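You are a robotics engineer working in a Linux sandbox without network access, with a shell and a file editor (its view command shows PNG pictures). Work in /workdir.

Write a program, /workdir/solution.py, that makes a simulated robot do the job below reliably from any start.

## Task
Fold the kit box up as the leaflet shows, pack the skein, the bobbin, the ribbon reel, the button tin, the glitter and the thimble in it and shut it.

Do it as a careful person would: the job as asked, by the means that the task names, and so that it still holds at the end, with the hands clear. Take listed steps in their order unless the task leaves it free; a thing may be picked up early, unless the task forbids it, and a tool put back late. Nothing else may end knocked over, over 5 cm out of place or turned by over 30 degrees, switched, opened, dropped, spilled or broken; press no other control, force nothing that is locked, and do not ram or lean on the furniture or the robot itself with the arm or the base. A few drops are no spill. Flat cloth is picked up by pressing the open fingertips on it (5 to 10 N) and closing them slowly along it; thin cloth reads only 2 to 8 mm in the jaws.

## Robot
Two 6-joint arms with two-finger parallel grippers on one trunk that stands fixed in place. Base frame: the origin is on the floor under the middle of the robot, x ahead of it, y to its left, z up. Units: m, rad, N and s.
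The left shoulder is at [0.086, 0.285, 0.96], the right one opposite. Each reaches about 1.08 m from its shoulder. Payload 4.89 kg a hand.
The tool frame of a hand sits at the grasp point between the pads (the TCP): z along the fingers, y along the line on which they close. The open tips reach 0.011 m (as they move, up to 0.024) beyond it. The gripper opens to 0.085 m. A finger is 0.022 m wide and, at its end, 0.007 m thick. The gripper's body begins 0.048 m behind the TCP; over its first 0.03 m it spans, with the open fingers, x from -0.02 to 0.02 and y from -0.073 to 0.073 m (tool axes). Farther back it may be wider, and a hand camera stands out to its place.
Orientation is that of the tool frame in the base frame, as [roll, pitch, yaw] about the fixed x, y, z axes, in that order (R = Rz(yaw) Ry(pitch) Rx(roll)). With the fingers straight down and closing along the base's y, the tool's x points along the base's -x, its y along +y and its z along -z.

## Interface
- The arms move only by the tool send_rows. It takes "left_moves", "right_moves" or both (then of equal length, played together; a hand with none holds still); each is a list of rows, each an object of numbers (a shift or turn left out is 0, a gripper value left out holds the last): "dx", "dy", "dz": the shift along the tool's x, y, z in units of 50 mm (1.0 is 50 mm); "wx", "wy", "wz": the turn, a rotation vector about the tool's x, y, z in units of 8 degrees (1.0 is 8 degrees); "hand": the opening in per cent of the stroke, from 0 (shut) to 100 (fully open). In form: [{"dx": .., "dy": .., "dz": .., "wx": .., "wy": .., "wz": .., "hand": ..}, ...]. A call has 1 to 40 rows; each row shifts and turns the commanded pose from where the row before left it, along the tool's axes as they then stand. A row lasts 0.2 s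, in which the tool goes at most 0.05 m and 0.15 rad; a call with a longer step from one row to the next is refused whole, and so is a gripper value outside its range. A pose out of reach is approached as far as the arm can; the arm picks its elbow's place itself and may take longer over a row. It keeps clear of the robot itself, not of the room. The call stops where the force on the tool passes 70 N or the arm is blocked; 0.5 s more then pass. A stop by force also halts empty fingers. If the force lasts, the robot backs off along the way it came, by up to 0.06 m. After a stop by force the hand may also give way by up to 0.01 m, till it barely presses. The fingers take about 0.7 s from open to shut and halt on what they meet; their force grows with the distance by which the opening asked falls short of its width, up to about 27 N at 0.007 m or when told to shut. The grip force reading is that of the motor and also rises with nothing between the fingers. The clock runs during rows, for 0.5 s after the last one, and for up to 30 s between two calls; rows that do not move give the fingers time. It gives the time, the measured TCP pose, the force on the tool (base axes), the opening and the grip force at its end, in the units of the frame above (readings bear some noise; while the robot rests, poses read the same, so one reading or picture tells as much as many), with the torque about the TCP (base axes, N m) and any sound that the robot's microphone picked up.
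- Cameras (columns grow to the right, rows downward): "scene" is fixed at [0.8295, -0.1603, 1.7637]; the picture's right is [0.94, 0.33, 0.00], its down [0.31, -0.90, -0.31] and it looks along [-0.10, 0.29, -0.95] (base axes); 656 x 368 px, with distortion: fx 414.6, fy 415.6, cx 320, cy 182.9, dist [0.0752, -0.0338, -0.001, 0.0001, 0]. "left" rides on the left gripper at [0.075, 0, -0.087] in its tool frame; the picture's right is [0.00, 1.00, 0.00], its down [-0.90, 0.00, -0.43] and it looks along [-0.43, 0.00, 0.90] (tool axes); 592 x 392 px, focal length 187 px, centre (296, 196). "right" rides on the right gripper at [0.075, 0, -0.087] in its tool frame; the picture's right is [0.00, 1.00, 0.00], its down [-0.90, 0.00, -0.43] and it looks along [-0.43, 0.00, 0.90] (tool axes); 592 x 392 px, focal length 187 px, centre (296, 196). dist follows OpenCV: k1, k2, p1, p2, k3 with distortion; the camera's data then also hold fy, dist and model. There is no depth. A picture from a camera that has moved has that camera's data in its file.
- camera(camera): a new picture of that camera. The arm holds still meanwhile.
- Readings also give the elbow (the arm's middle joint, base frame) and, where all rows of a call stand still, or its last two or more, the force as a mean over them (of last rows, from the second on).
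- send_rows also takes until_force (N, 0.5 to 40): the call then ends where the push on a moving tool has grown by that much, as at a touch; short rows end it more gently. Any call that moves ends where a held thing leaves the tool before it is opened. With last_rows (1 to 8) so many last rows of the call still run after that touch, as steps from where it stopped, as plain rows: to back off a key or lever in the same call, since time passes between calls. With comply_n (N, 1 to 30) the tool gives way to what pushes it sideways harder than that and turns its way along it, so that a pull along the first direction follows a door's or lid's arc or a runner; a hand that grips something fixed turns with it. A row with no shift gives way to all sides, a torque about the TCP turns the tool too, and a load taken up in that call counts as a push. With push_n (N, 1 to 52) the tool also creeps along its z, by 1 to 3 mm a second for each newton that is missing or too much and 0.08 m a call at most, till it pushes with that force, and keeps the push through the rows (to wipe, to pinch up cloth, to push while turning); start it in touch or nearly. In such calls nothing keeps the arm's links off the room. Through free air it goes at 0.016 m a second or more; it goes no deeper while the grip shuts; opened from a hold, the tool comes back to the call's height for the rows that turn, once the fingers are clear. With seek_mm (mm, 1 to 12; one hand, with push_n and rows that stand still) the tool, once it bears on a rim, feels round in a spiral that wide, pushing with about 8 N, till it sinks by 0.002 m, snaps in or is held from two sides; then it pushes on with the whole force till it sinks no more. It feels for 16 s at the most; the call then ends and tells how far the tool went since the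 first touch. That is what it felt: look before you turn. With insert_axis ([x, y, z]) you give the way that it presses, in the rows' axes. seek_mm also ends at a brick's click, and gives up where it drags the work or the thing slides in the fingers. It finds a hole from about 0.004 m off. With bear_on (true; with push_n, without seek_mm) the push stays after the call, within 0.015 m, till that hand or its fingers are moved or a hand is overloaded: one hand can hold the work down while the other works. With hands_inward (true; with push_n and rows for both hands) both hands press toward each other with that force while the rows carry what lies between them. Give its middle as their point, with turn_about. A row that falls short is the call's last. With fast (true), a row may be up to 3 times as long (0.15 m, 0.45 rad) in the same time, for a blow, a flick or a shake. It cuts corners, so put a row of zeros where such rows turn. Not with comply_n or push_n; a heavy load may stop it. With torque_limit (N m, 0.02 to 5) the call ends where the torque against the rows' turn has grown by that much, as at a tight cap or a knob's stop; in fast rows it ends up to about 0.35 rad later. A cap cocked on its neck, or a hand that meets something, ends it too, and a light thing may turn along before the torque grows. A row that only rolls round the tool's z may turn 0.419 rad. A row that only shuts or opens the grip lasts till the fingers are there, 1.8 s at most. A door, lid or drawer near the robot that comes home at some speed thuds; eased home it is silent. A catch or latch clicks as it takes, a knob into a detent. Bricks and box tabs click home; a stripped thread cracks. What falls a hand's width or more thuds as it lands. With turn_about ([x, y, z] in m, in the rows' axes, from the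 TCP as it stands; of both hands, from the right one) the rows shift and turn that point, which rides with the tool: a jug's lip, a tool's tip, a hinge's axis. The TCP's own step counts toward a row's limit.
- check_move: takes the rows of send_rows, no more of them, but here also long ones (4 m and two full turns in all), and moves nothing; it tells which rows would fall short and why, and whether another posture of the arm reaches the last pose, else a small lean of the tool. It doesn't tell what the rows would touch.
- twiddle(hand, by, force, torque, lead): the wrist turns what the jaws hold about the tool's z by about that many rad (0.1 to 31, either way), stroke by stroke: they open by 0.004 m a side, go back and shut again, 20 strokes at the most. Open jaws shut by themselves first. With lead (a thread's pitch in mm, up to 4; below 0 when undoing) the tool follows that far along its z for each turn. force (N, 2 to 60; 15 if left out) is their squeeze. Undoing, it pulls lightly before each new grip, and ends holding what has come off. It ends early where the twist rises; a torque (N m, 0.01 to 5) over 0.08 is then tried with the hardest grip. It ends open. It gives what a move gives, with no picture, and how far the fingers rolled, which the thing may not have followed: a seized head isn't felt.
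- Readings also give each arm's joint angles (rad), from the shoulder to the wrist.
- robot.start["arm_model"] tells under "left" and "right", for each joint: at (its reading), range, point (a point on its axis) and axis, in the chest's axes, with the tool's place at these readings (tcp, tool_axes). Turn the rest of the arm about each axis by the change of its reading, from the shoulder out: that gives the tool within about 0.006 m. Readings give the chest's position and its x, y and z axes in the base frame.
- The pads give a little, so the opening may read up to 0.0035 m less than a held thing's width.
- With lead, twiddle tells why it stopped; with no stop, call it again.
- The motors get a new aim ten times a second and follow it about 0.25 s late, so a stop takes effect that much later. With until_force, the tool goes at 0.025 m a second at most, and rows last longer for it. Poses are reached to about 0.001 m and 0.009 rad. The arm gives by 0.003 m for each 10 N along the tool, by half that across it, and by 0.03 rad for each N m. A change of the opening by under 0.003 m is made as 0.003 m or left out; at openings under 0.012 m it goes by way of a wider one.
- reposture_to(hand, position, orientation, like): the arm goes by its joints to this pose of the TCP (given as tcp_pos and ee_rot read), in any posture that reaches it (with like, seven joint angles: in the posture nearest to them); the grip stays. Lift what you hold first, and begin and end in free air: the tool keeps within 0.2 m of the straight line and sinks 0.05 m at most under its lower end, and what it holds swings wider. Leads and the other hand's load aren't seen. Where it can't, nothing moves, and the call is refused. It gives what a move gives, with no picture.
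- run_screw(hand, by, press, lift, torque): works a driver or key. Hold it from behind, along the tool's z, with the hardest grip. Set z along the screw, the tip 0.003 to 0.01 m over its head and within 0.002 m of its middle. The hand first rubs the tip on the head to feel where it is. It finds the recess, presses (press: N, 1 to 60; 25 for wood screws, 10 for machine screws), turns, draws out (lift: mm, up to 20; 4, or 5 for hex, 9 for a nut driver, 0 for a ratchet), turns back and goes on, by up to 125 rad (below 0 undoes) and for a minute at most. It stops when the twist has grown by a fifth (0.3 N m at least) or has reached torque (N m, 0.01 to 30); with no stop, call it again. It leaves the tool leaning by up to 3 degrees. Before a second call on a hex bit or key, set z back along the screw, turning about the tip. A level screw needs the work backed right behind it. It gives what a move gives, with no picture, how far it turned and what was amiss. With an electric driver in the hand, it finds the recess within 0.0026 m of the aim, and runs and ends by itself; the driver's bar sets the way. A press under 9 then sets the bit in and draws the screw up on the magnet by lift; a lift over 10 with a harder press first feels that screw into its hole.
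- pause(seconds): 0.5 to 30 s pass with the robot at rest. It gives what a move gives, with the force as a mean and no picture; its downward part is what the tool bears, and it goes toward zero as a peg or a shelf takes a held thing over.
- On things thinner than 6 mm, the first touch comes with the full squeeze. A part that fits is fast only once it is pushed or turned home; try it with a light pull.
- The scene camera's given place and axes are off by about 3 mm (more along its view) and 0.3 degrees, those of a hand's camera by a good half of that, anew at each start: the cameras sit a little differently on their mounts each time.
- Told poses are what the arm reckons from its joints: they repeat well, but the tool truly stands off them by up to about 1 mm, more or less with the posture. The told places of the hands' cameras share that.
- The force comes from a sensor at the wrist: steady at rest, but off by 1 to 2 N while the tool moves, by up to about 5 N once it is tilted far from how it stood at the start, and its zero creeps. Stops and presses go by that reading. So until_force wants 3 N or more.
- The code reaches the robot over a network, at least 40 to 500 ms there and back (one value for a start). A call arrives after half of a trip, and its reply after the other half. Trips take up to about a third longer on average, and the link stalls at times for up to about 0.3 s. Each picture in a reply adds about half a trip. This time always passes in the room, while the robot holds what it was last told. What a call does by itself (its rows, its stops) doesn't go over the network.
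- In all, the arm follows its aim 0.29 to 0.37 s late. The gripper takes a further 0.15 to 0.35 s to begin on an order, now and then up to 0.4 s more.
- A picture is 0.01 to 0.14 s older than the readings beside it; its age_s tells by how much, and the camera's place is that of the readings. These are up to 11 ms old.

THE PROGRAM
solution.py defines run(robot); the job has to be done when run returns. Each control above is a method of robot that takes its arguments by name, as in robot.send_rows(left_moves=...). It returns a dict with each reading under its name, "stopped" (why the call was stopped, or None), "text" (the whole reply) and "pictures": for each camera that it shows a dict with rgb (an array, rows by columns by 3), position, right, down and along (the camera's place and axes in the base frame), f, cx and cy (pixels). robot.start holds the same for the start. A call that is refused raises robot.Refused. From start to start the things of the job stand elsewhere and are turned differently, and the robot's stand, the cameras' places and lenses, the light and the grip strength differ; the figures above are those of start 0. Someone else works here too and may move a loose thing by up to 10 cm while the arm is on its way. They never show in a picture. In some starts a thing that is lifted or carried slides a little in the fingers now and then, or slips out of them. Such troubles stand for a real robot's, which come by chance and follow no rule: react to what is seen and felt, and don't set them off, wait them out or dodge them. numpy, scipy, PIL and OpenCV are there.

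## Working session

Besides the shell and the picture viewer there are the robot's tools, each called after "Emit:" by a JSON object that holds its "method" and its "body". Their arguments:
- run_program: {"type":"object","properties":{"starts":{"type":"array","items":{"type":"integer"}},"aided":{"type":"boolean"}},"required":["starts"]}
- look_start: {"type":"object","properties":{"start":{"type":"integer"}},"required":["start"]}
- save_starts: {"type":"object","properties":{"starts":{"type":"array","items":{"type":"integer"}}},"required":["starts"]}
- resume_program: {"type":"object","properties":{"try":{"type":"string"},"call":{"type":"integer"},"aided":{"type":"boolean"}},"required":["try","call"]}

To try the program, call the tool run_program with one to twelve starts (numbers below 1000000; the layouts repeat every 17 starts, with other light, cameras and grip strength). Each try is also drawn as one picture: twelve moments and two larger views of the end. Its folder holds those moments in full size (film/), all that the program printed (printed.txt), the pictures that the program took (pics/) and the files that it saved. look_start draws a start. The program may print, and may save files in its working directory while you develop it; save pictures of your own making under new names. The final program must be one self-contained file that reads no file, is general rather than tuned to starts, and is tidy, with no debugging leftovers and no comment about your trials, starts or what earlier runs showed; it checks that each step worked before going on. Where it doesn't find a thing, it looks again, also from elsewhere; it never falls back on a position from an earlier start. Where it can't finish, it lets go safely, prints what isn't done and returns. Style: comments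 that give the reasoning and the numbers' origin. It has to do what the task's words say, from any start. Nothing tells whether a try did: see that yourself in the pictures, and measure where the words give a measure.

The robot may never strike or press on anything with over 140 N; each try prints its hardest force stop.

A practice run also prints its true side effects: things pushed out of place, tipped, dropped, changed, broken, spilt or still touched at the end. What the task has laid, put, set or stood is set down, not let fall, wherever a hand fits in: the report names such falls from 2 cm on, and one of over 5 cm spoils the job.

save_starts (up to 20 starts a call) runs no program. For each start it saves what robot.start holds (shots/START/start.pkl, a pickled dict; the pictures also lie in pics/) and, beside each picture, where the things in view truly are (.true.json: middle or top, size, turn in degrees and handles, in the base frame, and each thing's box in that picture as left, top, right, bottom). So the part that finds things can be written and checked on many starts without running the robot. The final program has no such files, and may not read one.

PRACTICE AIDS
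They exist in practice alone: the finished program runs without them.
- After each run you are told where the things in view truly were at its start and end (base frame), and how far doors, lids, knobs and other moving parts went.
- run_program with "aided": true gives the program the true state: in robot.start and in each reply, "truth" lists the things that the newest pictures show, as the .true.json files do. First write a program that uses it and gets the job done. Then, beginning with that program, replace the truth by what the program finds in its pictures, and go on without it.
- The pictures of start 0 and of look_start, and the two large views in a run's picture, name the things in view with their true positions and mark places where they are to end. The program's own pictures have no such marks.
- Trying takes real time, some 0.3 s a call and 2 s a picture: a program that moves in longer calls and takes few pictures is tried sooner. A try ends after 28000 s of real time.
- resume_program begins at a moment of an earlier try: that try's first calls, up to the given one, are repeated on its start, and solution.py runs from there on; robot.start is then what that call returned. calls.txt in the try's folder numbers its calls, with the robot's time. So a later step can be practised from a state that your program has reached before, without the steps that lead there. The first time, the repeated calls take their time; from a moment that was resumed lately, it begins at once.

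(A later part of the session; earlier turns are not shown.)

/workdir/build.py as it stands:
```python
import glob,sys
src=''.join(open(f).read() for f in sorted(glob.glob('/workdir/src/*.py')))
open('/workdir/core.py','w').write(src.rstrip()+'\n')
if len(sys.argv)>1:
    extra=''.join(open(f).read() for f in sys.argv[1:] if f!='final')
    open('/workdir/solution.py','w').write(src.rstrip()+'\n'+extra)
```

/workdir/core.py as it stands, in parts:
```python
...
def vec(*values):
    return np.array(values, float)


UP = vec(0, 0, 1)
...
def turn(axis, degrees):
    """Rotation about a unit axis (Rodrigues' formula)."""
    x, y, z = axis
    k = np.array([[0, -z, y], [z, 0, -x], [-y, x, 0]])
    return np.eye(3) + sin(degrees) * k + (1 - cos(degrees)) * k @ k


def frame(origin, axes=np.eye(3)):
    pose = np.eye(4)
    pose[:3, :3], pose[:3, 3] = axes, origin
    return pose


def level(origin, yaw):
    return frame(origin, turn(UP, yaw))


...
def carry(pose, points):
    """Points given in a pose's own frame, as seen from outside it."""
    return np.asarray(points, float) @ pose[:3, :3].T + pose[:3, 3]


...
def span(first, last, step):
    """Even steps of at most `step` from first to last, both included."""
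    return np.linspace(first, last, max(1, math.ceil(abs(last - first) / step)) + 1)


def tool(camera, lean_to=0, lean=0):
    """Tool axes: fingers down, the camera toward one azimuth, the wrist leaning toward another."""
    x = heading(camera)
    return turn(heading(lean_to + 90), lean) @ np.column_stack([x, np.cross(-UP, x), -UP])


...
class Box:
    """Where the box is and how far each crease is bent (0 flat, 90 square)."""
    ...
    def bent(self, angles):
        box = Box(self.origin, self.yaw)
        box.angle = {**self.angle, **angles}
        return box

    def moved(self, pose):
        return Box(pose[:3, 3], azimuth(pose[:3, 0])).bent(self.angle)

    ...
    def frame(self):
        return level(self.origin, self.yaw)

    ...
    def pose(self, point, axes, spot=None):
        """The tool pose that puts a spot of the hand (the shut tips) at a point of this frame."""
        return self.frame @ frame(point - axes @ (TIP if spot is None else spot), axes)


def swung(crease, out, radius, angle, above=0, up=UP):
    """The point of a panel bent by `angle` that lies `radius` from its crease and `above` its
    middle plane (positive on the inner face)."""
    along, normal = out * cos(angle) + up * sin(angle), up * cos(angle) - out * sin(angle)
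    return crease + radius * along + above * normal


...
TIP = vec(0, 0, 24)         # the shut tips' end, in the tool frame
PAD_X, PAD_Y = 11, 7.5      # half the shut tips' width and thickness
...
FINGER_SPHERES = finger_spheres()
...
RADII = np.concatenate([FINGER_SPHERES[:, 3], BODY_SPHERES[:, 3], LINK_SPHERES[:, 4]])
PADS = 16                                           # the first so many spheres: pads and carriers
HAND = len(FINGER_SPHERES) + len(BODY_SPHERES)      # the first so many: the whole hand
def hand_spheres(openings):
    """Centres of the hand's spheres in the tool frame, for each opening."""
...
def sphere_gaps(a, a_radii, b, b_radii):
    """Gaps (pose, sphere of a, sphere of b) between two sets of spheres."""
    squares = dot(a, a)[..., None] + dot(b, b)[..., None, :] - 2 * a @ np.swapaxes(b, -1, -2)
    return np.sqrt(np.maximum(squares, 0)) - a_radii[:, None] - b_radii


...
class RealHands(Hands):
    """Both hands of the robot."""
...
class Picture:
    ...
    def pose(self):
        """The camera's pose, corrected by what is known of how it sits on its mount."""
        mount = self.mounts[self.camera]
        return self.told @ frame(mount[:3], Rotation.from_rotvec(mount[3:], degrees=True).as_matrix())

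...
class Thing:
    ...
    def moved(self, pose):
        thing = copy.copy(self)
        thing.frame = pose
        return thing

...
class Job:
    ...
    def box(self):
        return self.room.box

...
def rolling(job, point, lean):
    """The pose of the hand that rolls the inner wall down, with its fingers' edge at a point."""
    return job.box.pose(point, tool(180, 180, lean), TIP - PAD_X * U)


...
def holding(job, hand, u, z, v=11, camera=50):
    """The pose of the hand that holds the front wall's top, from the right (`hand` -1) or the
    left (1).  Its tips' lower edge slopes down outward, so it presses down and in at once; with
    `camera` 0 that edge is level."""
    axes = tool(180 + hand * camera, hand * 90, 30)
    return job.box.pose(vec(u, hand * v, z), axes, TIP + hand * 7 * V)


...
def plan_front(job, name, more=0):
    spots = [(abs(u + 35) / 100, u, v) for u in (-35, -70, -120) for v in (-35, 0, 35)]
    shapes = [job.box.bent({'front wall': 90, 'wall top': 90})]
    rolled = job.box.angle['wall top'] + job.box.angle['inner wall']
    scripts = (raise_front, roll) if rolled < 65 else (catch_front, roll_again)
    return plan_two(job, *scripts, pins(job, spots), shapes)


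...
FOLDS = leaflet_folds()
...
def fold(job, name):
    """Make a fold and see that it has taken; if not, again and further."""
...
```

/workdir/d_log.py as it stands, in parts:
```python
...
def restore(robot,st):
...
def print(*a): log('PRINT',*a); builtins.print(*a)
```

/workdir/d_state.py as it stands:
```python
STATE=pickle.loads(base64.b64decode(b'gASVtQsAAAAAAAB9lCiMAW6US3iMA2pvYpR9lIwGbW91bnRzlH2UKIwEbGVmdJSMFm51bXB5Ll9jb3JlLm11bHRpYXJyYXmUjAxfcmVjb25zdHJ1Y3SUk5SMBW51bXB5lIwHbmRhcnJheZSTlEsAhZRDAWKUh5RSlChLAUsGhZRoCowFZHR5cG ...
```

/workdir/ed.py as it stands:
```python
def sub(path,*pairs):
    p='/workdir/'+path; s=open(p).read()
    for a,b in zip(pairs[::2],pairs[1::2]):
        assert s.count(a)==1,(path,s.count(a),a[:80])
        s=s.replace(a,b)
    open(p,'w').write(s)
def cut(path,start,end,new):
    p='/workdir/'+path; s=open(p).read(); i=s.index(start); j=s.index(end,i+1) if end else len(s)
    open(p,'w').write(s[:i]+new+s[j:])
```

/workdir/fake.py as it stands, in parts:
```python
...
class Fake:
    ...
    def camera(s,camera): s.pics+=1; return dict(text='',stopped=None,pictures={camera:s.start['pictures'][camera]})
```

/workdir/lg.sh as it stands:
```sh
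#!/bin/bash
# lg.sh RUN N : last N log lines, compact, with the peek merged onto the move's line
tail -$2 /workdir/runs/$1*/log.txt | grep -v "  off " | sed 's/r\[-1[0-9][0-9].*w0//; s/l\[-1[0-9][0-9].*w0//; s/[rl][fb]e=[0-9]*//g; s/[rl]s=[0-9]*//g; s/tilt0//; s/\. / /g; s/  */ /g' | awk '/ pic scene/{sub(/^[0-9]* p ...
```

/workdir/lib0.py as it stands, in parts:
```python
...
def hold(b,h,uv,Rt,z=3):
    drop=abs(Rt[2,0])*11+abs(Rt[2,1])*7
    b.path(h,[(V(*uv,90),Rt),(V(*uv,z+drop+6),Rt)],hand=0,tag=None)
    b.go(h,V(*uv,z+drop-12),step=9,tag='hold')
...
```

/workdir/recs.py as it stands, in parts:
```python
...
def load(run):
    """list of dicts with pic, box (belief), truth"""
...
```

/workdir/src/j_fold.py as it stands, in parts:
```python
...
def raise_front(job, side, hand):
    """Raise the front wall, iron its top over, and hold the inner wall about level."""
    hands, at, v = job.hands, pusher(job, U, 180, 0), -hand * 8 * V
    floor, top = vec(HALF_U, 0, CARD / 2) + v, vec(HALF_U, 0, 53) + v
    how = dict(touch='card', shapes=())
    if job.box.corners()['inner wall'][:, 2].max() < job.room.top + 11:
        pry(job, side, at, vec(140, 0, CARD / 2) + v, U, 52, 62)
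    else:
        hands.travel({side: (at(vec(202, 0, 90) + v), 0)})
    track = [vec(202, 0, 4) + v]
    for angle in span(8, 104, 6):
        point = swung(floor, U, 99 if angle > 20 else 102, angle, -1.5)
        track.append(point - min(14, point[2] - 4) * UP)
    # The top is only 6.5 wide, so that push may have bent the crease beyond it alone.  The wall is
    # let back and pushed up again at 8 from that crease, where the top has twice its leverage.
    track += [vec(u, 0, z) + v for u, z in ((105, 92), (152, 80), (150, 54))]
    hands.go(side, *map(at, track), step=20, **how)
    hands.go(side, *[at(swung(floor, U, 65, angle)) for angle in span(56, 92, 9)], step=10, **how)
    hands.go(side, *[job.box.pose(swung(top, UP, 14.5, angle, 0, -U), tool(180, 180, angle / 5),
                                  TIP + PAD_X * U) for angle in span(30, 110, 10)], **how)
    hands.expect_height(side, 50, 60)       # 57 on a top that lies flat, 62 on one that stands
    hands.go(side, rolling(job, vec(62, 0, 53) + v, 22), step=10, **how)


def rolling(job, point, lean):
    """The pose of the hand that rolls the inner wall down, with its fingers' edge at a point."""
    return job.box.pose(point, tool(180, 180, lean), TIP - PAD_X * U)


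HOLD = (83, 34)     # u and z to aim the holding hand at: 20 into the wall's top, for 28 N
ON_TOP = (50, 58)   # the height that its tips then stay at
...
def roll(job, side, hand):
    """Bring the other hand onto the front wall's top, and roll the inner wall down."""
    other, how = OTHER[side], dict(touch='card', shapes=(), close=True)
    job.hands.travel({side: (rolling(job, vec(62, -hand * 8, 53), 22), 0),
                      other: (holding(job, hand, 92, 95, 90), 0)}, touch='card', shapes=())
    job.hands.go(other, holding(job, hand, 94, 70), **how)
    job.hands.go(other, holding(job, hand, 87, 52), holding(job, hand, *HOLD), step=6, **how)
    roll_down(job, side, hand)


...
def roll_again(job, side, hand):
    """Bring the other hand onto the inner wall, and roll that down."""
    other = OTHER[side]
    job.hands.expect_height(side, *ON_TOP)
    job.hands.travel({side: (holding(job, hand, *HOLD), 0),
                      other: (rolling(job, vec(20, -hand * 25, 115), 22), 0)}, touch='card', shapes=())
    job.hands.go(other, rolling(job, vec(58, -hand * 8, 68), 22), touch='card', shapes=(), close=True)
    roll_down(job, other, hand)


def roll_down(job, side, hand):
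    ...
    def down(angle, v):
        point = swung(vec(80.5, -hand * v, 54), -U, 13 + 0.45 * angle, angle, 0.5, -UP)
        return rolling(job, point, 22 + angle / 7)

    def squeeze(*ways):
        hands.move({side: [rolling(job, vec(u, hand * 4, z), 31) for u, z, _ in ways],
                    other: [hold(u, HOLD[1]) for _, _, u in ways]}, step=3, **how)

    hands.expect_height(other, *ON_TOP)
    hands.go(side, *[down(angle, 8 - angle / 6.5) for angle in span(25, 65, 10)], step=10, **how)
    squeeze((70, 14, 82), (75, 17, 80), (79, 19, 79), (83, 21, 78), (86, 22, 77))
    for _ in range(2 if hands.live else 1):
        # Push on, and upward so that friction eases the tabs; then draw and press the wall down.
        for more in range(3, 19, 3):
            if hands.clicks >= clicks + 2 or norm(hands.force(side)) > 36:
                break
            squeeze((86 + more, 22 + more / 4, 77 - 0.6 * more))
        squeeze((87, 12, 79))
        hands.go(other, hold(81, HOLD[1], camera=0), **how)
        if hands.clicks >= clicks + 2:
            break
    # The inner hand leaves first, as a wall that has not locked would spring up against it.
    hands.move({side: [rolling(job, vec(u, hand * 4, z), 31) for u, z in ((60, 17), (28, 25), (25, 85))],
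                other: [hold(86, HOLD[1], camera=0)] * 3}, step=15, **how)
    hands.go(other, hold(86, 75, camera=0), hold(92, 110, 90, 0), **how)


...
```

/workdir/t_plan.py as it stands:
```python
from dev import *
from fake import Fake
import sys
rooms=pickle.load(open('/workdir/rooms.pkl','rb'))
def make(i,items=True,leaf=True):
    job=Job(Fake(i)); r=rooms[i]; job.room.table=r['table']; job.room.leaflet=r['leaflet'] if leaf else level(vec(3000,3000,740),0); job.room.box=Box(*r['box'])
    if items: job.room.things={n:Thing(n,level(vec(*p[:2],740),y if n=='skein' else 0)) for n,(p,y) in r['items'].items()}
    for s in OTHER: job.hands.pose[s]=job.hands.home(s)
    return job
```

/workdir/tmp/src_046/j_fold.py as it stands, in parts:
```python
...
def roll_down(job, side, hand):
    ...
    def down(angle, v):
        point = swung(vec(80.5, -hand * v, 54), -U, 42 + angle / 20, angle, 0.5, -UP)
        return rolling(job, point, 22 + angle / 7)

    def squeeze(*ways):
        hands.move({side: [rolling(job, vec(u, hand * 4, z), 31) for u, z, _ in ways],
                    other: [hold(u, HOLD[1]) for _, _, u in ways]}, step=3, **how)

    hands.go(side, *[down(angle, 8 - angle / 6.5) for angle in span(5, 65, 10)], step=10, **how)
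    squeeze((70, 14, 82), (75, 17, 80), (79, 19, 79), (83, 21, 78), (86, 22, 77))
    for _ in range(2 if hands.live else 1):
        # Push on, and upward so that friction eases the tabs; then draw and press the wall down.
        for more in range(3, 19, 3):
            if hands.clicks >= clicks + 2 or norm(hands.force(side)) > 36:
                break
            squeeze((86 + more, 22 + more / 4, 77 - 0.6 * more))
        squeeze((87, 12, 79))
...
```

Emit:
{"method": "resume_program", "body": {"try": "045_start16", "call": 120, "aided": true}}

```text
start 16: the program ran to its end; ended at 326 s after 107 calls; force stops 0; side effects: none; picture: runs/051_start16/film.png
truly, at the start (base frame, m): kit box middle [0.617, 0.22, 0.741], turned 117.0 degrees; skein middle [0.99, 0.381, 0.756], turned 103.0 degrees; kit box inside top [0.615, 0.219, 0.743], turned 117.0 degrees; bobbin middle [0.831, 0.401, 0.753], turned 69.0 degrees; ribbon reel middle [1.043, 0.114, 0.749], turned 134.0 degrees; button tin middle [0.893, 0.241, 0.75], turned -65.0 degrees; glitter middle [0.905, 0.427, 0.752], turned -152.0 degrees; thimble middle [0.836, 0.118, 0.751], turned -77.0 degrees; leaflet middle [0.645, 0.545, 0.873], turned -1.0 degrees; kit box left back ear middle [0.571, 0.065, 0.741], turned to 0.0 degrees (shut 90.0, open 0.0); kit box left lid wing middle [0.468, 0.023, 0.741], turned to 0.0 degrees (shut 90.0, open 0.0); kit box right side middle [0.563, 0.324, 0.741], turned to 0.0 degrees (shut 90.0, open 0.0); kit box right back ear middle [0.464, 0.272, 0.741], turned to 0.0 degrees (shut 90.0, open 0.0); kit box right front ear middle [0.662, 0.376, 0.741], turned to -0.0 degrees (shut 90.0, open 0.0); kit box left side middle [0.671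, 0.116, 0.741], turned to 0.0 degrees (shut 90.0, open 0.0); kit box right lid wing middle [0.37, 0.212, 0.741], turned to 0.0 degrees (shut 90.0, open 0.0)
truly, at the end (base frame, m): kit box middle [0.553, 0.228, 0.742], turned 107.0 degrees; skein middle [0.99, 0.381, 0.756], turned 103.0 degrees; kit box inside top [0.551, 0.227, 0.743], turned 107.0 degrees; bobbin middle [0.831, 0.401, 0.753], turned 69.0 degrees; ribbon reel middle [1.043, 0.114, 0.749], turned 134.0 degrees; button tin middle [0.893, 0.241, 0.75], turned -65.0 degrees; glitter middle [0.905, 0.427, 0.752], turned -152.0 degrees; thimble middle [0.836, 0.118, 0.751], turned -77.0 degrees; kit box wall top middle [0.633, 0.252, 0.792], turned to 92.7 degrees (shut 90.0, open 0.0); kit box inner wall middle [0.629, 0.251, 0.767], turned to 86.5 degrees (shut 90.0, open 0.0); kit box left front ear middle [0.651, 0.192, 0.767], turned to 89.6 degrees (shut 90.0, open 0.0); kit box left side middle [0.579, 0.14, 0.767], turned to 90.0 degrees (shut 90.0, open 0.0); kit box front wall middle [0.636, 0.253, 0.767], turned to 89.5 degrees (shut 90.0, open 0.0); kit box right side middle [0.526, 0.315, 0.767], turned to 90.0 degrees (shut 90.0, open 0.0); kit box left back ear middle [0.492, 0.144, 0.767], turned to 92.1 degrees (shut 90.0, open 0.0); kit box right back ear middle [0.457, 0.264, 0.767], turned to 93.6 degrees (shut 90.0, open 0.0)
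truly, parts that move: kit box left back ear turns from 90 (shut) to 0 (open) degrees: 0 at the start, 0 to 92.5 on the way, 92.1 at the end; kit box left lid wing turns from 90 (shut) to 0 (open) degrees: 0 at the start, 0 to 0 on the way, 0 at the end; kit box right side turns from 90 (shut) to 0 (open) degrees: 0 at the start, 0 to 90 on the way, 90 at the end; kit box right back ear turns from 90 (shut) to 0 (open) degrees: 0 at the start, 0 to 94.1 on the way, 93.6 at the end; kit box right front ear turns from 90 (shut) to 0 (open) degrees: -0 at the start, -0 to 92.1 on the way, 92 at the end; kit box left side turns from 90 (shut) to 0 (open) degrees: 0 at the start, 0 to 90 on the way, 90 at the end; kit box right lid wing turns from 90 (shut) to 0 (open) degrees: 0 at the start, 0 to 0 on the way, 0 at the end; kit box left front ear turns from 90 (shut) to 0 (open) degrees: 91.8 at the start, 89.4 to 105.7 on the way, 89.6 at the end
The front wall gave trouble: test
The front wall is 26 degrees short
```

```bash
cd /workdir; ./lg.sh 051 400 | tail -n +12 | grep -v "pic left\|pic right" | head -80
```

```text
 locate 2 True ['279/383'] est@[620.8 222.8 739.7] 27.6 | true@[-0.6 -1.7] 0.4 
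 begin 5.4 raise_front ['left', -1] least 41 (array([-119., -36., 7.]), [0.19, 0.32, -0.93])
127 t222 R[-119.3 -35.7 12.1] F[-1 0 -0.] w0  || true@[-0.6 -1.7] 0.4 
129 t223 R[-119.3 -35.3 6.5] F[-8 -1 31.] w0  || true@[-0.6 -1.7] 0.4 
131 t225 L[210.4 8 80.1] F[ 1 -0 0.] w0  || true@[-0.6 -1.7] 0.4 
133 t227 L[209.8 8.4 6.1] F[-0 -0 -1.] w0  || true@[-0.6 -1.7] 0.4 
135 t228 L[210.3 9.1 0.2] F[-0 0 2.] w0  || true@[-0.6 -1.7] 0.4 
137 t230 L[203.5 9.5 1.4] F[18 1 -0.] w0  || true@[-0.2 -0.8] 0.4 
139 t233 L[178.3 9.1 43.8] F[8 1 5.] w0  || true@[-0.2 -0.8] 0.4 wt=14 iw=48
141 t234 L[207 7.9 28.4] F[-0 0 -0.] w0  || true@[-0.2 -0.8] 0.4 wt=2 iw=21
143 t241 L[161.2 8.3 54 ] F[-0 -1 -1.] w0  || true@[-0.2 -0.8] 0.4 fw=40 wt=4 iw=24
145 t244 L[96.2 8.5 66.5] F[ 2 -0 1.] w0  || true@[-0.2 -0.8] 0.4 fw=89 wt=4 iw=22
147 t246 L[83.2 8.2 57.6] F[-0 2 11.] w0  || true@[-0.2 -0.8] 0.4 fw=89 wt=71 iw=40
149 t248 L[51.9 8.3 49.4] F[1 1 0.] w0  || true@[-0.2 -0.8] 0.4 fw=90 wt=67 iw=39
151 t250 R[-119.5 -35.5 76.6] F[ 0 -0 0.] w0  || true@[-0.2 -0.8] 0.4 fw=90 wt=67 iw=41
153 t254 R[ 97.4 -85.8 96.2] F[-0 0 -0.] w0  || true@[-0.2 -0.8] 0.4 fw=90 wt=67 iw=41
155 t255 l[52.1 8.4 47.3] F[ 0 2 -3.] w0 R[99.7 -8.1 73.5] F[-1 -2 3.] w0  || true@[-0.2 -0.8] 0.4 fw=90 wt=68 iw=41
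157 t258 l[48.1 10.8 33.6] F[ -7 2 -33.] w0 R[87.4 -8.3 56.4] F[ 8 -1 36.] w0  || true@[-0.2 -0.8] 0.4 fw=90 wt=86 iw=42
159 t260 L[53.1 -1.5 11.6] F[-2 2 3.] w0 r[91.4 -7.7 54.2] F[-1 -0 32.] w0  || true@[-0.2 -0.8] 0.4 tilt2 fw=89 wt=97 iw=58
PRINT The front wall gave trouble: test
161 t262 R[ 88.3 -47.5 124.2] F[ 0 -1 0.] w0  || true@[14.5 -5.1] -2.6 fw=52 wt=51 iw=28
163 t265 L[ 11.1 -1.4 125 ] F[-1 2 -2.] w0  || true@[14.5 -5.1] -2.6 fw=52 wt=51 iw=28
 locate 2 False ['135/305', '0/0'] est@[625.9 221.7 739.7] 24.6 fw=84 wt=84 iw=6 | true@[10.6 -1.2] 0.4 fw=52 wt=51 iw=28
 begin 1.5 look_from ['right', ''] least 85 
167 t268 L[-139 102.9 315.5] F[ 1 0 -2.] w0  || true@[14.5 -5.1] -2.6 fw=52 wt=51 iw=28
169 t271 R[ 33.3 -43.6 150.1] F[0 0 1.] w85  || true@[14.5 -5.1] -2.6 fw=52 wt=51 iw=28
 locate 3 True ['626/749', '6/9'] est@[636.3 225.6 739.7] 24.8 fw=54 wt=53 iw=23 | true@[-0.5 -0.4] 0.2 fw=52 wt=51 iw=28
PRINT The front wall is 26 degrees short
 begin 0.3 drag ['right', '', -1, 0, 180, 0] least 52 
172 t278 R[ 0.1 -91.6 99.6] F[0 0 0.] w34  || true@[-0.5 -0.4] 0.2 fw=52 wt=51 iw=28
 locate 2 True ['342/387'] est@[636.8 225.7 739.7] 24.7 fw=54 wt=53 iw=23 | true@[-1 -0.3] 0.3 fw=52 wt=51 iw=28
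 begin 0.3 drag ['right', '', -1, 0, 180, 0] least 52 
176 t279 R[ -0.1 -92.4 100 ] F[-1 -1 -0.] w34  || true@[-1 -0.3] 0.3 fw=52 wt=51 iw=28
178 t281 R[ -0.2 -92.2 25.2] F[-0 1 0.] w34  || true@[-1 -0.3] 0.3 fw=52 wt=51 iw=28
180 t282 R[ -0.3 -92.2 24.7] F[-0 1 1.] w3  || true@[-1.4 -1.2] 0.3 fw=52 wt=51 iw=28
182 t284 R[-86.8 -56 25 ] F[ 0 0 -0.] w3  || true@[-80.5 35.3] -4.7 fw=51 wt=51 iw=28
184 t286 R[ 0.1 -92 25 ] F[ 1 1 -0.] w34  || true@[-1.3 -0.6] 0.0 fw=51 wt=51 iw=28
186 t287 R[ 0.5 -91.9 100.5] F[ 0 0 -0.] w34  || true@[-1.3 -0.6] 0.0 fw=51 wt=51 iw=28
 locate 2 True ['278/317'] est@[550.1 224.7 739.7] 19.9 fw=54 wt=53 iw=23 | true@[-1.3 -0.3] 0.1 fw=51 wt=51 iw=28
 begin 7.5 catch_front ['right', -1] least 58 (array([-35., -0., 7.]), [0.32, 0.19, -0.93])
190 t291 R[145.4 -7.3 115.9] F[-0 1 -1.] w0  || true@[-1.3 -0.3] 0.1 fw=51 wt=51 iw=28
192 t294 L[-35.6 0.1 77.7] F[-1 1 1.] w0  || true@[-1.3 -0.3] 0.1 fw=51 wt=51 iw=28
 locate 2 True ['239/279'] est@[549.7 225.1 739.7] 20.1 fw=53 wt=53 iw=24 | true@[-1 -0.8] -0.1 fw=51 wt=51 iw=28
 begin 7.5 catch_front ['right', -1] least 58 (array([-35., -0., 7.]), [0.33, 0.19, -0.93])
196 t296 L[-35.2 0.4 13.5] F[-0 -1 1.] w0  || true@[-1 -0.8] -0.1 fw=51 wt=51 iw=28
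198 t297 L[-34.8 -0 6.8] F[-5 7 33.] w0  || true@[-1 -0.8] -0.1 fw=51 wt=51 iw=28
200 t299 l[-34.7 -0.1 6.8] F[-5 7 33.] w0 R[145.2 -7.2 115.9] F[ 1 -0 0.] w0  || true@[-1 -0.8] -0.1 fw=51 wt=51 iw=28
202 t302 l[-34.8 -0.4 6.7] F[-6 6 34.] w0 R[99.9 -8.1 40.9] F[12 1 -2.] w0  || true@[-1 -0.8] -0.1 fw=91 wt=51 iw=28
204 t305 l[-35.5 -0.9 6.7] F[-5 5 32.] w0 R[91.2 -7.2 54.7] F[ 2 -0 31.] w0  || true@[-1.4 -1.7] -0.1 fw=87 wt=66 iw=28
206 t307 L[-35.4 0.6 77.4] F[ 1 -0 -1.] w0 r[91.8 -7.1 54.9] F[ 2 -1 32.] w0  || true@[-1.4 -1.7] -0.1 fw=87 wt=67 iw=28
208 t309 L[ 8.7 24.8 112.2] F[ 0 -1 0.] w0 r[91.8 -7.1 54.9] F[ 2 -0 32.] w0  || true@[-1.4 -1.7] -0.1 fw=86 wt=67 iw=28
210 t310 L[47.3 9.8 67.9] F[-5 9 8.] w0 r[92.9 -8.1 54.2] F[ 9 -4 29.] w0  || true@[-1.4 -1.7] -0.1 fw=86 wt=67 iw=28
212 t312 L[52.7 -1.3 11.8] F[-2 2 4.] w0 r[91.3 -8.3 53.1] F[ 1 -2 30.] w0  || true@[-1.4 -1.7] -0.1 fw=89 wt=96 iw=60
214 t315 L[68.1 -3.6 15 ] F[-23 2 1.] w0 R[ 92.8 -10 53.7] F[26 -1 27.] w0  || true@[2.8 1 ] -3.1 fw=91 wt=70 iw=103
216 t316 L[71.7 -3.5 16 ] F[-22 1 1.] w0 R[91.4 -9.8 53.7] F[28 -1 25.] w0 ['heard: click, click'] || true@[2.8 1 ] -3.1 fw=90 wt=80 iw=100
218 t318 L[71.7 -3.8 9.1] F[-18 2 8.] w0 R[91.4 -9.8 53.6] F[17 -2 28.] w0  || true@[2.8 1 ] -3.1 fw=90 wt=81 iw=99
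220 t320 l[73 -3.8 8.6] F[-13 -0 5.] w0 R[85.8 -7.3 54.5] F[ 6 -4 30.] w0  || true@[3.8 0.7] -3.1 fw=90 wt=90 iw=90
222 t324 L[15.3 -3.9 79.9] F[-0 1 0.] w0 R[87.4 -7.1 54.3] F[-1 -5 29.] w0  || true@[3.8 0.7] -3.1 tilt1 fw=90 wt=93 iw=86
224 t326 R[ 91.8 -84.8 113.5] F[-1 0 -1.] w0  || true@[4.1 1.6] -3.1 fw=90 wt=93 iw=86
 locate 2 True ['246/288', '0/0'] est@[552.4 230.3 739.7] 16.8 fw=90 wt=90 iw=33 | true@[-0.1 -2.4] 0.2 fw=90 wt=93 iw=86
```

```bash
cd /workdir; export OMP_NUM_THREADS=1 OPENBLAS_NUM_THREADS=1; cat > t_x.py <<'E'
from t_plan import *
job=make(16,items=False,leaf=False); job.room.box=Box((600,200,740),0)
def hs(p): return carry(p,hand_spheres(np.zeros(1))[0])
def gap(a,b):
    g=sphere_gaps(hs(a),RADII[:HAND],hs(b),RADII[:HAND]); g2=g[PADS:,PADS:]; i,j=np.unravel_index(g2.argmin(),g2.shape)
    return '%5.1f (%d,%d) all %.1f'%(g2.min(),i+PADS,j+PADS,g.min())
hand=-1
F=frame(0*UP,turn(UP,180))
def down(angle):
    return rolling(job,swung(vec(80.5, -hand * (8-angle/6.5), 54), -U, 13+0.45*angle, angle, 0.5, -UP),22+angle/7)
print(len(FINGER_SPHERES),HAND)
for name,r,h in [('48,55',rolling(job,vec(48,8,55),22),holding(job,hand,88,53)),('62,53',rolling(job,vec(62,8,53),22),holding(job,hand,88,53)),('62,53 hi',rolling(job,vec(62,8,53),22),holding(job,hand,94,70)),
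   ('58,68',rolling(job,vec(58,8,68),22),holding(job,hand,86.5,52)),('d25',down(25),holding(job,hand,87,52)),('d45',down(45),holding(job,hand,87,52)),('d65',down(65),holding(job,hand,87,52)),
   ('sq',rolling(job,vec(80,-4,19),31),holding(job,hand,85,52)),('sq0',rolling(job,vec(83,-4,14),31),holding(job,hand,85,52,camera=0)),('out',rolling(job,vec(25,-4,85),31),holding(job,hand,87,52,camera=0))]:
    print('%-9s'%name,gap(r,h),'| flipped',gap(r,h@F))
E
python t_x.py
```

```text
30 40
48,55      -6.6 (32,38) all -6.6 | flipped  23.9 (23,22) all 23.9
62,53     -15.4 (32,38) all -15.4 | flipped  13.5 (23,22) all 13.5
62,53 hi   -6.8 (33,38) all -6.8 | flipped  15.4 (23,22) all 15.4
58,68     -19.9 (32,38) all -19.9 | flipped  21.9 (23,31) all 21.9
d25        -4.9 (33,38) all -4.9 | flipped  13.4 (23,22) all 13.4
d45         5.9 (33,38) all 5.9 | flipped  17.1 (23,22) all 17.1
d65        14.8 (33,38) all 14.8 | flipped  21.3 (23,22) all 21.3
sq         -2.7 (33,38) all -2.7 | flipped   5.1 (23,18) all 5.1
sq0        -2.7 (33,39) all -2.7 | flipped  16.0 (32,19) all 10.0
out        -4.1 (23,39) all -4.1 | flipped  52.6 (19,32) all 49.8
```

```bash
cd /workdir; export OMP_NUM_THREADS=1 OPENBLAS_NUM_THREADS=1; cat > t_x.py <<'E'
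from t_plan import *
A=list(FOLDS)
job=make(16,items=False,leaf=False); job.room.table=None
base=job.box
for n in A[:6]: base=base.bent(FOLDS[n].angles)
h0=core.holding
F=frame(0*UP,turn(UP,180))
def costs(x,y,yaw):
    out=[]
    for st in ({},{'front wall':50,'wall top':50,'inner wall':30}):
      job.room.box=base.moved(level(vec(x,y,740),yaw)).bent(st)
      for flip in (0,1):
        core.holding=(lambda *a,**k: h0(*a,**k)@F) if flip else h0
        w=plan_front(job,'front wall'); out.append('%4.1f%s'%(w.cost,w.arguments[0][0]) if w else '  -  ')
    return '/'.join(out)
for yaw in (-30,-10,10,28):
    print('yaw',yaw)
    for x in (520,620,700):
        print(x,' | '.join(costs(x,y,yaw) for y in (-200,-50,100,220,350)))
E
time python t_x.py
```

```text
yaw -30
520  6.4r/  -  / 8.9r/ 4.2r |  6.3l/ 3.3l/ 8.9r/ 2.3r |  6.4l/ 3.4l/ 8.9r/ 2.1r |  6.3l/ 3.4l/ 9.0r/ 2.1r |  6.9l/ 4.0l/ 9.2r/ 2.3r
620  6.5r/  -  / 9.1r/ 2.8r |  6.7r/  -  / 9.0r/ 2.4r |  6.5l/ 3.5l/ 9.0r/ 2.3r |  6.4l/ 3.5l/ 9.1r/ 2.3r |  6.5l/ 3.7l/ 9.3r/ 2.5r
700   -  /  -  / 9.3r/ 2.8r |  8.1r/  -  / 9.2r/ 2.6r |   -  /  -  / 9.2r/ 2.5r |  6.6l/ 3.7l/ 9.3r/ 2.5r |  6.7l/ 3.9l/10.2r/ 3.4r
yaw -10
520  6.3r/ 3.3r/ 9.0r/ 2.6l |  6.3l/ 4.7l/ 8.9r/ 4.0r |  6.2l/ 3.2l/ 8.9r/ 2.4r |  6.5l/ 3.5l/ 9.0r/ 2.3r |  6.6l/ 3.7l/ 9.4r/ 2.6r
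620  6.4r/ 4.4r/ 9.1r/ 3.7l |  6.4r/  -  / 9.1r/ 4.1r |  6.3l/ 3.4l/ 9.1r/ 2.5r |  6.6l/ 3.7l/ 9.1r/ 2.5r |  6.6l/ 3.8l/  -  /  -  
700  6.6r/ 5.4r/ 9.3r/  -   |  6.6r/  -  / 9.2r/ 4.3r |   -  /  -  / 9.2r/ 2.7r |  6.7l/ 3.8l/ 9.3r/ 2.7r |   -  /  -  /  -  /  -  
yaw 10
520  6.5r/ 3.5r/ 9.0r/ 2.3l |  6.2r/ 3.3r/ 8.9l/ 2.4l |  6.3l/  -  / 8.9l/  -   |  6.3l/ 3.3l/ 9.0l/ 2.6r |  6.5l/ 3.5l/ 9.1l/ 3.7r
620  6.6r/ 3.7r/ 9.1l/ 2.5l |  6.3r/ 3.4r/ 9.0l/ 2.5l |  6.4l/  -  / 9.1l/  -   |  6.4l/ 3.9l/ 9.1l/ 3.1r |   -  /  -  /  -  /  -  
700  6.7r/ 3.8r/ 9.3l/ 2.7l |   -  /  -  / 9.2l/ 2.7l |  6.6l/  -  / 9.2l/  -   |   -  /  -  / 9.3l/  -   |   -  /  -  /  -  /  -  
yaw 28
520  6.3r/ 3.4r/ 8.9l/ 2.1l |  6.4r/ 3.4r/ 8.9l/ 2.2l |  6.3r/ 3.3r/ 8.9l/ 2.3l |  6.4l/  -  / 8.9l/  -   |   -  /  -  / 9.1l/  -  
620  6.5r/ 3.5r/ 9.1l/ 2.3l |  6.5r/ 3.6r/ 9.0l/ 2.4l |  6.5l/  -  / 9.0l/ 2.5l |  6.5l/  -  / 9.1l/ 4.4l |   -  /  -  /  -  /  -  
700  6.6r/ 3.7r/ 9.2l/ 2.5l | 12.6l/  -  / 9.2l/ 2.5l |  7.2l/  -  / 9.2l/ 2.7l |   -  /  -  / 9.3l/ 3.6l |   -  /  -  /  -  /  -  
real	0m23.098s
user	0m22.537s
sys	0m0.548s
```

```bash
cd /workdir; export OMP_NUM_THREADS=1 OPENBLAS_NUM_THREADS=1; cat > t_x.py <<'E'
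from t_plan import *
job=make(16,items=False,leaf=False); job.room.box=Box((600,200,740),0)
def hs(p): return carry(p,hand_spheres(np.zeros(1))[0])
def gap(a,b):
    g=sphere_gaps(hs(a),RADII[:HAND],hs(b),RADII[:HAND]); g2=g[PADS:,PADS:]; i,j=np.unravel_index(g2.argmin(),g2.shape)
    return '%5.1f (%d,%d)'%(g2.min(),i+PADS,j+PADS)
hand=-1
F=frame(0*UP,turn(UP,180))
for L,L2 in ((22,31),(28,31),(31,31),(31,34)):
  print('lean',L,L2)
  def down(angle):
    return rolling(job,swung(vec(80.5, -hand * (8-angle/6.5), 54), -U, 34+angle/8, angle, 0.5, -UP),np.interp(angle,(0,65),(L,L2)))
  for name,r,h in [('wait',rolling(job,vec(48,8,55),L),holding(job,hand,87,52)),('wait hi',rolling(job,vec(48,8,55),L),holding(job,hand,94,70)),
   ('40,75',rolling(job,vec(40,8,75),L),holding(job,hand,86.5,52)),('20,115',rolling(job,vec(20,25,115),L),holding(job,hand,86.5,52)),('d25',down(25),holding(job,hand,87,52)),('d65',down(65),holding(job,hand,87,52)),
   ('sq',rolling(job,vec(80,-4,19),L2),holding(job,hand,85,52)),('sq0',rolling(job,vec(83,-4,14),L2),holding(job,hand,85,52,camera=0)),('out',rolling(job,vec(25,-4,85),L2),holding(job,hand,87,52,camera=0))]:
    print('   %-9s'%name,gap(r,h),'| flipped',gap(r,h@F))
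E
python t_x.py
```

```text
lean 22 31
   wait       -7.8 (32,38) | flipped  23.4 (23,22)
   wait hi     5.0 (33,38) | flipped  26.3 (23,22)
   40,75      -6.4 (32,38) | flipped  37.0 (23,32)
   20,115     11.1 (23,38) | flipped  62.8 (23,32)
   d25         6.4 (33,38) | flipped  22.8 (23,22)
   d65        13.9 (33,38) | flipped  20.8 (23,22)
   sq         -2.7 (33,38) | flipped   5.1 (23,18)
   sq0        -2.7 (33,39) | flipped  16.0 (32,19)
   out        -4.1 (23,39) | flipped  52.6 (19,32)
lean 28 31
   wait        3.9 (32,38) | flipped  28.1 (23,22)
   wait hi    18.5 (32,38) | flipped  32.8 (23,22)
   40,75       4.5 (32,38) | flipped  40.0 (19,22)
   20,115     18.7 (19,38) | flipped  68.4 (19,32)
   d25        14.6 (32,38) | flipped  26.8 (23,22)
   d65        13.9 (33,38) | flipped  20.8 (23,22)
   sq         -2.7 (33,38) | flipped   5.1 (23,18)
   sq0        -2.7 (33,39) | flipped  16.0 (32,19)
   out        -4.1 (23,39) | flipped  52.6 (19,32)
lean 31 31
   wait       10.0 (32,38) | flipped  30.5 (23,22)
   wait hi    24.7 (32,38) | flipped  36.1 (23,22)
   40,75      10.0 (32,38) | flipped  41.4 (19,22)
   20,115     21.8 (19,38) | flipped  70.7 (19,32)
   d25        18.5 (32,38) | flipped  28.9 (23,22)
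   d65        13.9 (33,38) | flipped  20.8 (23,22)
   sq         -2.7 (33,38) | flipped   5.1 (23,18)
   sq0        -2.7 (33,39) | flipped  16.0 (32,19)
   out        -4.1 (23,39) | flipped  52.6 (19,32)
lean 31 34
   wait       10.0 (32,38) | flipped  30.5 (23,22)
   wait hi    24.7 (32,38) | flipped  36.1 (23,22)
   40,75      10.0 (32,38) | flipped  41.4 (19,22)
   20,115     21.8 (19,38) | flipped  70.7 (19,32)
   d25        20.9 (32,38) | flipped  30.1 (23,22)
   d65        22.1 (33,38) | flipped  24.7 (23,22)
   sq          5.3 (33,38) | flipped   9.3 (23,18)
   sq0         1.0 (33,39) | flipped  21.8 (32,19)
   out        -0.1 (23,39) | flipped  55.5 (19,32)
```

```bash
cd /workdir; cat > e.py <<'E'
from ed import *
sub('src/j_fold.py',
'rolling(job, vec(62, 0, 53) + v, 22), step=10','rolling(job, 48, v[1], 57), step=10',
'''def rolling(job, point, lean):
    """The pose of the hand that rolls the inner wall down, with its fingers' edge at a point."""
    return job.box.pose(point, tool(180, 180, lean), TIP - PAD_X * U)
''','''def rolling(job, u, v, z):
    """The pose of the hand that rolls the inner wall down, with its tips' front edge at a point.
    It leans back just enough to keep off the other hand's camera."""
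    return job.box.pose(vec(u, v, z), tool(180, 180, 33), TIP - PAD_X * U)
''',
'rolling(job, vec(62, -hand * 8, 53), 22)','rolling(job, 48, -hand * 8, 57)',
'rolling(job, vec(20, -hand * 25, 115), 22)','rolling(job, 15, -hand * 25, 115)',
'rolling(job, vec(58, -hand * 8, 68), 22)','rolling(job, 45, -hand * 8, 72)',
'''        point = swung(vec(80.5, -hand * v, 54), -U, 13 + 0.45 * angle, angle, 0.5, -UP)
        return rolling(job, point, 22 + angle / 7)
''','''        return rolling(job, *swung(vec(80.5, -hand * v, 54), -U, 34 + angle / 8, angle, 0.5, -UP))
''',
'rolling(job, vec(u, hand * 4, z), 31) for u, z, _','rolling(job, u, hand * 4, z) for u, z, _',
'span(25, 65, 10)','span(5, 65, 10)',
'squeeze((70, 14, 82), (75, 17, 80), (79, 19, 79), (83, 21, 78), (86, 22, 77))','squeeze((70, 15, 81), (75, 17, 80), (79, 19, 79), (83, 21, 78), (86, 22, 77))',
'squeeze((87, 12, 79))','squeeze((87, 13, 79))',
'rolling(job, vec(u, hand * 4, z), 31) for u, z in ((60, 17), (28, 25), (25, 85))','rolling(job, u, hand * 4, z) for u, z in ((60, 18), (25, 26), (10, 85))')
E
python e.py
cat > d_x.py <<'E'

@guarded
def run(robot):
    job=restore(robot,STATE)
    fold(job,'front wall')
E
python build.py d_log.py d_state.py d_x.py
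cat > t_x.py <<'E'
from recs import *
R=load('045_start8')
for e in R[-14:]: print(e['n'],e['pic'].camera,e['file'][-14:])
E
python t_x.py; grep -n "locate" runs/045_start8/log.txt | tail -9 | cut -c1-210
```

```text
50 right pics/063_right
63 left /pics/080_left
64 right pics/081_right
66 left /pics/083_left
69 left /pics/087_left
70 right pics/088_right
79 left /pics/099_left
80 right pics/100_right
82 left /pics/102_left
83 scene pics/103_scene
85 left /pics/105_left
87 left /pics/108_left
89 left /pics/110_left
91 left /pics/113_left
121:    locate 2 True ['278/394'] est@[619.2 269.1 739.7] 0.9 rs=93 rfe=-38 rbe=-40 ls=91 lfe=-40 lbe=-43 | true@[-1.2 -0.1] 0.1 tilt0 rs=92 rfe=-40 rbe=-40 ls=93 lbe=-42
134:    locate 2 False ['273/419', '8/14'] est@[619.6 268.  739.7] 1.3 rs=90 rfe=68 rbe=-39 ls=90 lfe=-40 lbe=-44 | true@[-0.5  2. ] -0.3 tilt0 rs=88 rfe=93 ls=93 lbe=-42
139:    locate 3 False ['407/613', '8/27'] est@[619.4 268.5 739.7] 1.3 rs=90 rfe=72 rbe=-40 ls=91 lfe=-40 lbe=-44 | true@[-0.4  1.5] -0.3 tilt0 rs=88 rfe=93 rbe=-40 ls=93 lbe=-42
145:    locate 5 False ['832/1116', '24/58'] est@[619.  268.5 739.7] 1.2 rs=88 rfe=95 rbe=-39 ls=93 lfe=-40 lbe=-45 | true@[0.1 1.5] -0.2 tilt0 rs=88 rfe=93 rbe=-40 ls=93 lbe=-42
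146:    locate 5 False ['832/1116', '24/58'] est@[619.  268.5 739.7] 1.2 rs=88 rfe=95 rbe=-39 ls=93 lfe=-40 lbe=-45 | true@[0.1 1.5] -0.2 tilt0 rs=88 rfe=93 rbe=-40 ls=93 lbe=-42
151:    locate 6 False ['1000/1357', '24/70'] est@[618.9 268.6 739.7] 1.2 rs=88 rfe=95 rbe=-39 ls=93 lfe=-41 lbe=-45 | true@[0.1 1.4] -0.2 tilt0 rs=88 rfe=93 rbe=-40 ls=93 lbe=-42
152:    locate 6 False ['1000/1357', '24/70'] est@[618.9 268.6 739.7] 1.2 rs=88 rfe=95 rbe=-39 ls=93 lfe=-41 lbe=-45 | true@[0.1 1.4] -0.2 tilt0 rs=88 rfe=93 rbe=-40 ls=93 lbe=-42
157:    locate 7 False ['1241/1667', '25/69'] est@[618.7 268.5 739.7] 1.2 rs=88 rfe=95 rbe=-39 ls=93 lfe=-41 lbe=-45 | true@[0.3 1.5] -0.2 tilt0 rs=88 rfe=93 rbe=-40 ls=93 lbe=-42
158:    locate 7 False ['1241/1667', '25/69'] est@[618.7 268.5 739.7] 1.2 rs=88 rfe=95 rbe=-39 ls=93 lfe=-41 lbe=-45 | true@[0.3 1.5] -0.2 tilt0 rs=88 rfe=93 rbe=-40 ls=93 lbe=-42
```

Emit:
{"method": "resume_program", "body": {"try": "045_start16", "call": 120, "aided": true}}

```text
start 16: the program ran to its end; ended at 285 s after 38 calls; force stops 0; side effects: none; picture: runs/052_start16/film.png
truly, at the start (base frame, m): kit box middle [0.617, 0.22, 0.741], turned 117.0 degrees; skein middle [0.99, 0.381, 0.756], turned 103.0 degrees; kit box inside top [0.615, 0.219, 0.743], turned 117.0 degrees; bobbin middle [0.831, 0.401, 0.753], turned 69.0 degrees; ribbon reel middle [1.043, 0.114, 0.749], turned 134.0 degrees; button tin middle [0.893, 0.241, 0.75], turned -65.0 degrees; glitter middle [0.905, 0.427, 0.752], turned -152.0 degrees; thimble middle [0.836, 0.118, 0.751], turned -77.0 degrees; leaflet middle [0.645, 0.545, 0.873], turned -1.0 degrees; kit box left back ear middle [0.571, 0.065, 0.741], turned to 0.0 degrees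 (shut 90.0, open 0.0); kit box left lid wing middle [0.468, 0.023, 0.741], turned to 0.0 degrees (shut 90.0, open 0.0); kit box right side middle [0.563, 0.324, 0.741], turned to 0.0 degrees (shut 90.0, open 0.0); kit box right back ear middle [0.464, 0.272, 0.741], turned to 0.0 degrees (shut 90.0, open 0.0); kit box right front ear middle [0.662, 0.376, 0.741], turned to -0.0 degrees (shut 90.0, open 0.0); kit box left side middle [0.671, 0.116, 0.741], turned to 0.0 degrees (shut 90.0, open 0.0); kit box right lid wing middle [0.37, 0.212, 0.741], turned to 0.0 degrees (shut 90.0, open 0.0)
truly, at the end (base frame, m): kit box middle [0.637, 0.237, 0.741], turned 111.0 degrees; skein middle [0.99, 0.381, 0.756], turned 103.0 degrees; kit box inside top [0.635, 0.237, 0.743], turned 111.0 degrees; bobbin middle [0.831, 0.401, 0.753], turned 69.0 degrees; ribbon reel middle [1.043, 0.114, 0.749], turned 134.0 degrees; button tin middle [0.893, 0.241, 0.75], turned -65.0 degrees; glitter middle [0.905, 0.427, 0.752], turned -152.0 degrees; thimble middle [0.836, 0.118, 0.751], turned -77.0 degrees; kit box wall top middle [0.715, 0.267, 0.793], turned to 85.1 degrees (shut 90.0, open 0.0); kit box left side middle [0.669, 0.152, 0.767], turned to 90.4 degrees (shut 90.0, open 0.0); kit box inner wall middle [0.711, 0.266, 0.768], turned to 94.0 degrees (shut 90.0, open 0.0); kit box front wall middle [0.718, 0.268, 0.767], turned to 89.5 degrees (shut 90.0, open 0.0); kit box left back ear middle [0.582, 0.149, 0.767], turned to 92.1 degrees (shut 90.0, open 0.0); kit box right side middle [0.604, 0.323, 0.767], turned to 90.2 degrees (shut 90.0, open 0.0); kit box right back ear middle [0.538, 0.267, 0.767], turned to 93.7 degrees (shut 90.0, open 0.0); kit box back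 wall middle [0.532, 0.197, 0.741], turned to -0.0 degrees (shut 90.0, open 0.0)
truly, parts that move: kit box left back ear turns from 90 (shut) to 0 (open) degrees: 0 at the start, 0 to 92.5 on the way, 92.1 at the end; kit box left lid wing turns from 90 (shut) to 0 (open) degrees: 0 at the start, 0 to 0 on the way, 0 at the end; kit box right side turns from 90 (shut) to 0 (open) degrees: 0 at the start, 0 to 90.2 on the way, 90.2 at the end; kit box right back ear turns from 90 (shut) to 0 (open) degrees: 0 at the start, 0 to 94.1 on the way, 93.7 at the end; kit box right front ear turns from 90 (shut) to 0 (open) degrees: -0 at the start, -0 to 92.1 on the way, 89.6 at the end; kit box left side turns from 90 (shut) to 0 (open) degrees: 0 at the start, 0 to 90.4 on the way, 90.4 at the end; kit box right lid wing turns from 90 (shut) to 0 (open) degrees: 0 at the start, 0 to 0 on the way, 0 at the end; kit box left front ear turns from 90 (shut) to 0 (open) degrees: 91.8 at the start, 89.5 to 92 on the way, 89.6 at the end
```

```bash
cd /workdir; ./lg.sh 052 24 | grep -v "pic left\|pic right"
```

```text
142 t261 L[69.8 -3.7 12.7] F[-18 3 -1.] w0 R[89 -7.8 56.5] F[12 2 34.] w0 
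143 t262 L[71.5 -4.1 13.1] F[-21 2 -1.] w0 R[88.7 -8 56.7] F[17 2 32.] w0 
144 t264 L[75.9 -3.9 15.3] F[-18 2 -0.] w0 R[88.4 -8.2 56.7] F[20 3 30.] w0 
145 t265 L[76 -4.2 15.4] F[-26 2 -0.] w0 R[87.9 -8.6 56.7] F[29 2 28.] w0 
146 t266 L[76.5 -5.2 16 ] F[-35 1 -3.] w0 R[ 86.8 -10.3 57.5] F[34 -0 27.] w0 
147 t267 L[82.8 -2.9 10.4] F[-26 3 -19.] w0 R[ 80.9 -10.2 49.1] F[27 -2 18.] w0 ['heard: click, click']
148 t269 L[79.4 -3 9 ] F[5 1 2.] w0 R[82.9 -8.2 42.1] F[-5 -2 12.] w0 
149 t271 l[77.3 -4.8 8.9] F[-2 -0 6.] w0 R[81.3 -5.6 39.7] F[3 1 4.] w0 
150 t274 L[ 0.7 -3.9 78.5] F[ 1 2 -1.] w0 R[85.7 -5.1 36.9] F[0 0 0.] w0 
151 t275 R[ 92 -84.6 112.8] F[ 0 -0 0.] w0 
 locate 2 False ['188/290', '0/8'] est@[621 234.4 739.7] 21.2 fw=71 wt=72 iw=69 | true@[15.9 -3.4] -0.2 wt=85 iw=94
 begin 0.2 look_from ['left', ''] least 85 
154 t279 L[ 66.2 43.8 162.2] F[ 1 -1 -1.] w85 
 locate 3 False ['344/531', '0/6'] est@[625.3 236 739.7] 21.0 fw=77 wt=75 iw=63 | true@[11.2 -3.3] -0.0 fw=90 wt=85 iw=94 || true@[20.8 5.3] -6.6 fw=90 wt=85 iw=94
 begin 0.6 look_from ['left', ''] least 85 
157 t285 L[ 75.5 -32.3 193.6] F[ 1 -0 0.] w85 
 locate 5 True ['772/926', '0/0'] est@[636.9 238.3 739.7] 21.0 fw=90 wt=89 | true@[-0.4 -1.2] 0.0 fw=90 wt=85 iw=94
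```

```bash
cd /workdir; ./lg.sh 052 40 | grep -v "pic left\|pic right" | head -14
```

```text
128 t226 L[209.8 8.7 6.1] F[ 1 0 -1.] w0 
129 t227 L[210.6 8.7 0.2] F[ 3 -1 3.] w0 
130 t229 L[203.4 9.8 2.1] F[19 1 -2.] w0 
131 t232 L[178.5 9.2 43.6] F[10 -0 6.] w0 
132 t234 L[206.6 8.1 28.2] F[ 1 -1 -1.] w0 
133 t240 L[161 8.7 54.1] F[ 2 -1 -1.] w0 
134 t242 L[96 8.1 66.2] F[3 1 0.] w0 
135 t245 L[83.1 8.2 57.4] F[-0 1 11.] w0 
136 t247 L[38.5 8.8 51.9] F[ 1 0 -0.] w0 
137 t248 R[-119.8 -35.4 76.2] F[-0 0 -1.] w0 
138 t253 R[ 96.9 -86 96.8] F[-0 -0 -1.] w0 
139 t254 R[99.8 -7.6 71.3] F[ 1 0 -0.] w0 
140 t256 R[93.2 -7 55.9] F[ 7 3 33.] w0 
```

```bash
cd /workdir; grep "^141" runs/052_start16/log.txt; cat > e.py <<'E'
from ed import *
sub('src/j_fold.py','HOLD = (83, 34) ','HOLD = (88, 34) ','holding(job, hand, 94, 70)','holding(job, hand, 95, 70)','holding(job, hand, 87, 52), holding(job, hand, *HOLD), step=6','holding(job, hand, 91, 51), holding(job, hand, *HOLD), step=6',
'squeeze((70, 15, 81), (75, 17, 80), (79, 19, 79), (83, 21, 78), (86, 22, 77))','squeeze((70, 15, 86), (75, 17, 84), (79, 19, 83), (83, 21, 82), (86, 22, 81))',
'77 - 0.6 * more','81 - 0.6 * more','squeeze((87, 13, 79))','squeeze((87, 13, 83))','hold(81, HOLD[1], camera=0)','hold(83, HOLD[1], camera=0)')
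E
python e.py
cat > d_x.py <<'E'

_c2=RealHands.call
PEEK=[False]
def _peek(self,control,**kw):
    r=_c2(self,control,**kw)
    if PEEK[0] and control=='send_rows': _c2(self,'camera',camera='scene')
    return r
RealHands.call=_peek
_rd=roll
def roll(job,*a):
    PEEK[0]=job.hands.live
    _rd(job,*a)
    PEEK[0]=False
@guarded
def run(robot):
    job=restore(robot,STATE)
    fold(job,'front wall')
E
python build.py d_log.py d_state.py d_x.py
```

```text
141 t258 L[51.1 -1.2 12.8] F[-7.  3.  9.] w0 r[90.2 -7.  56.5] F[-4.  1. 34.] w0  
```

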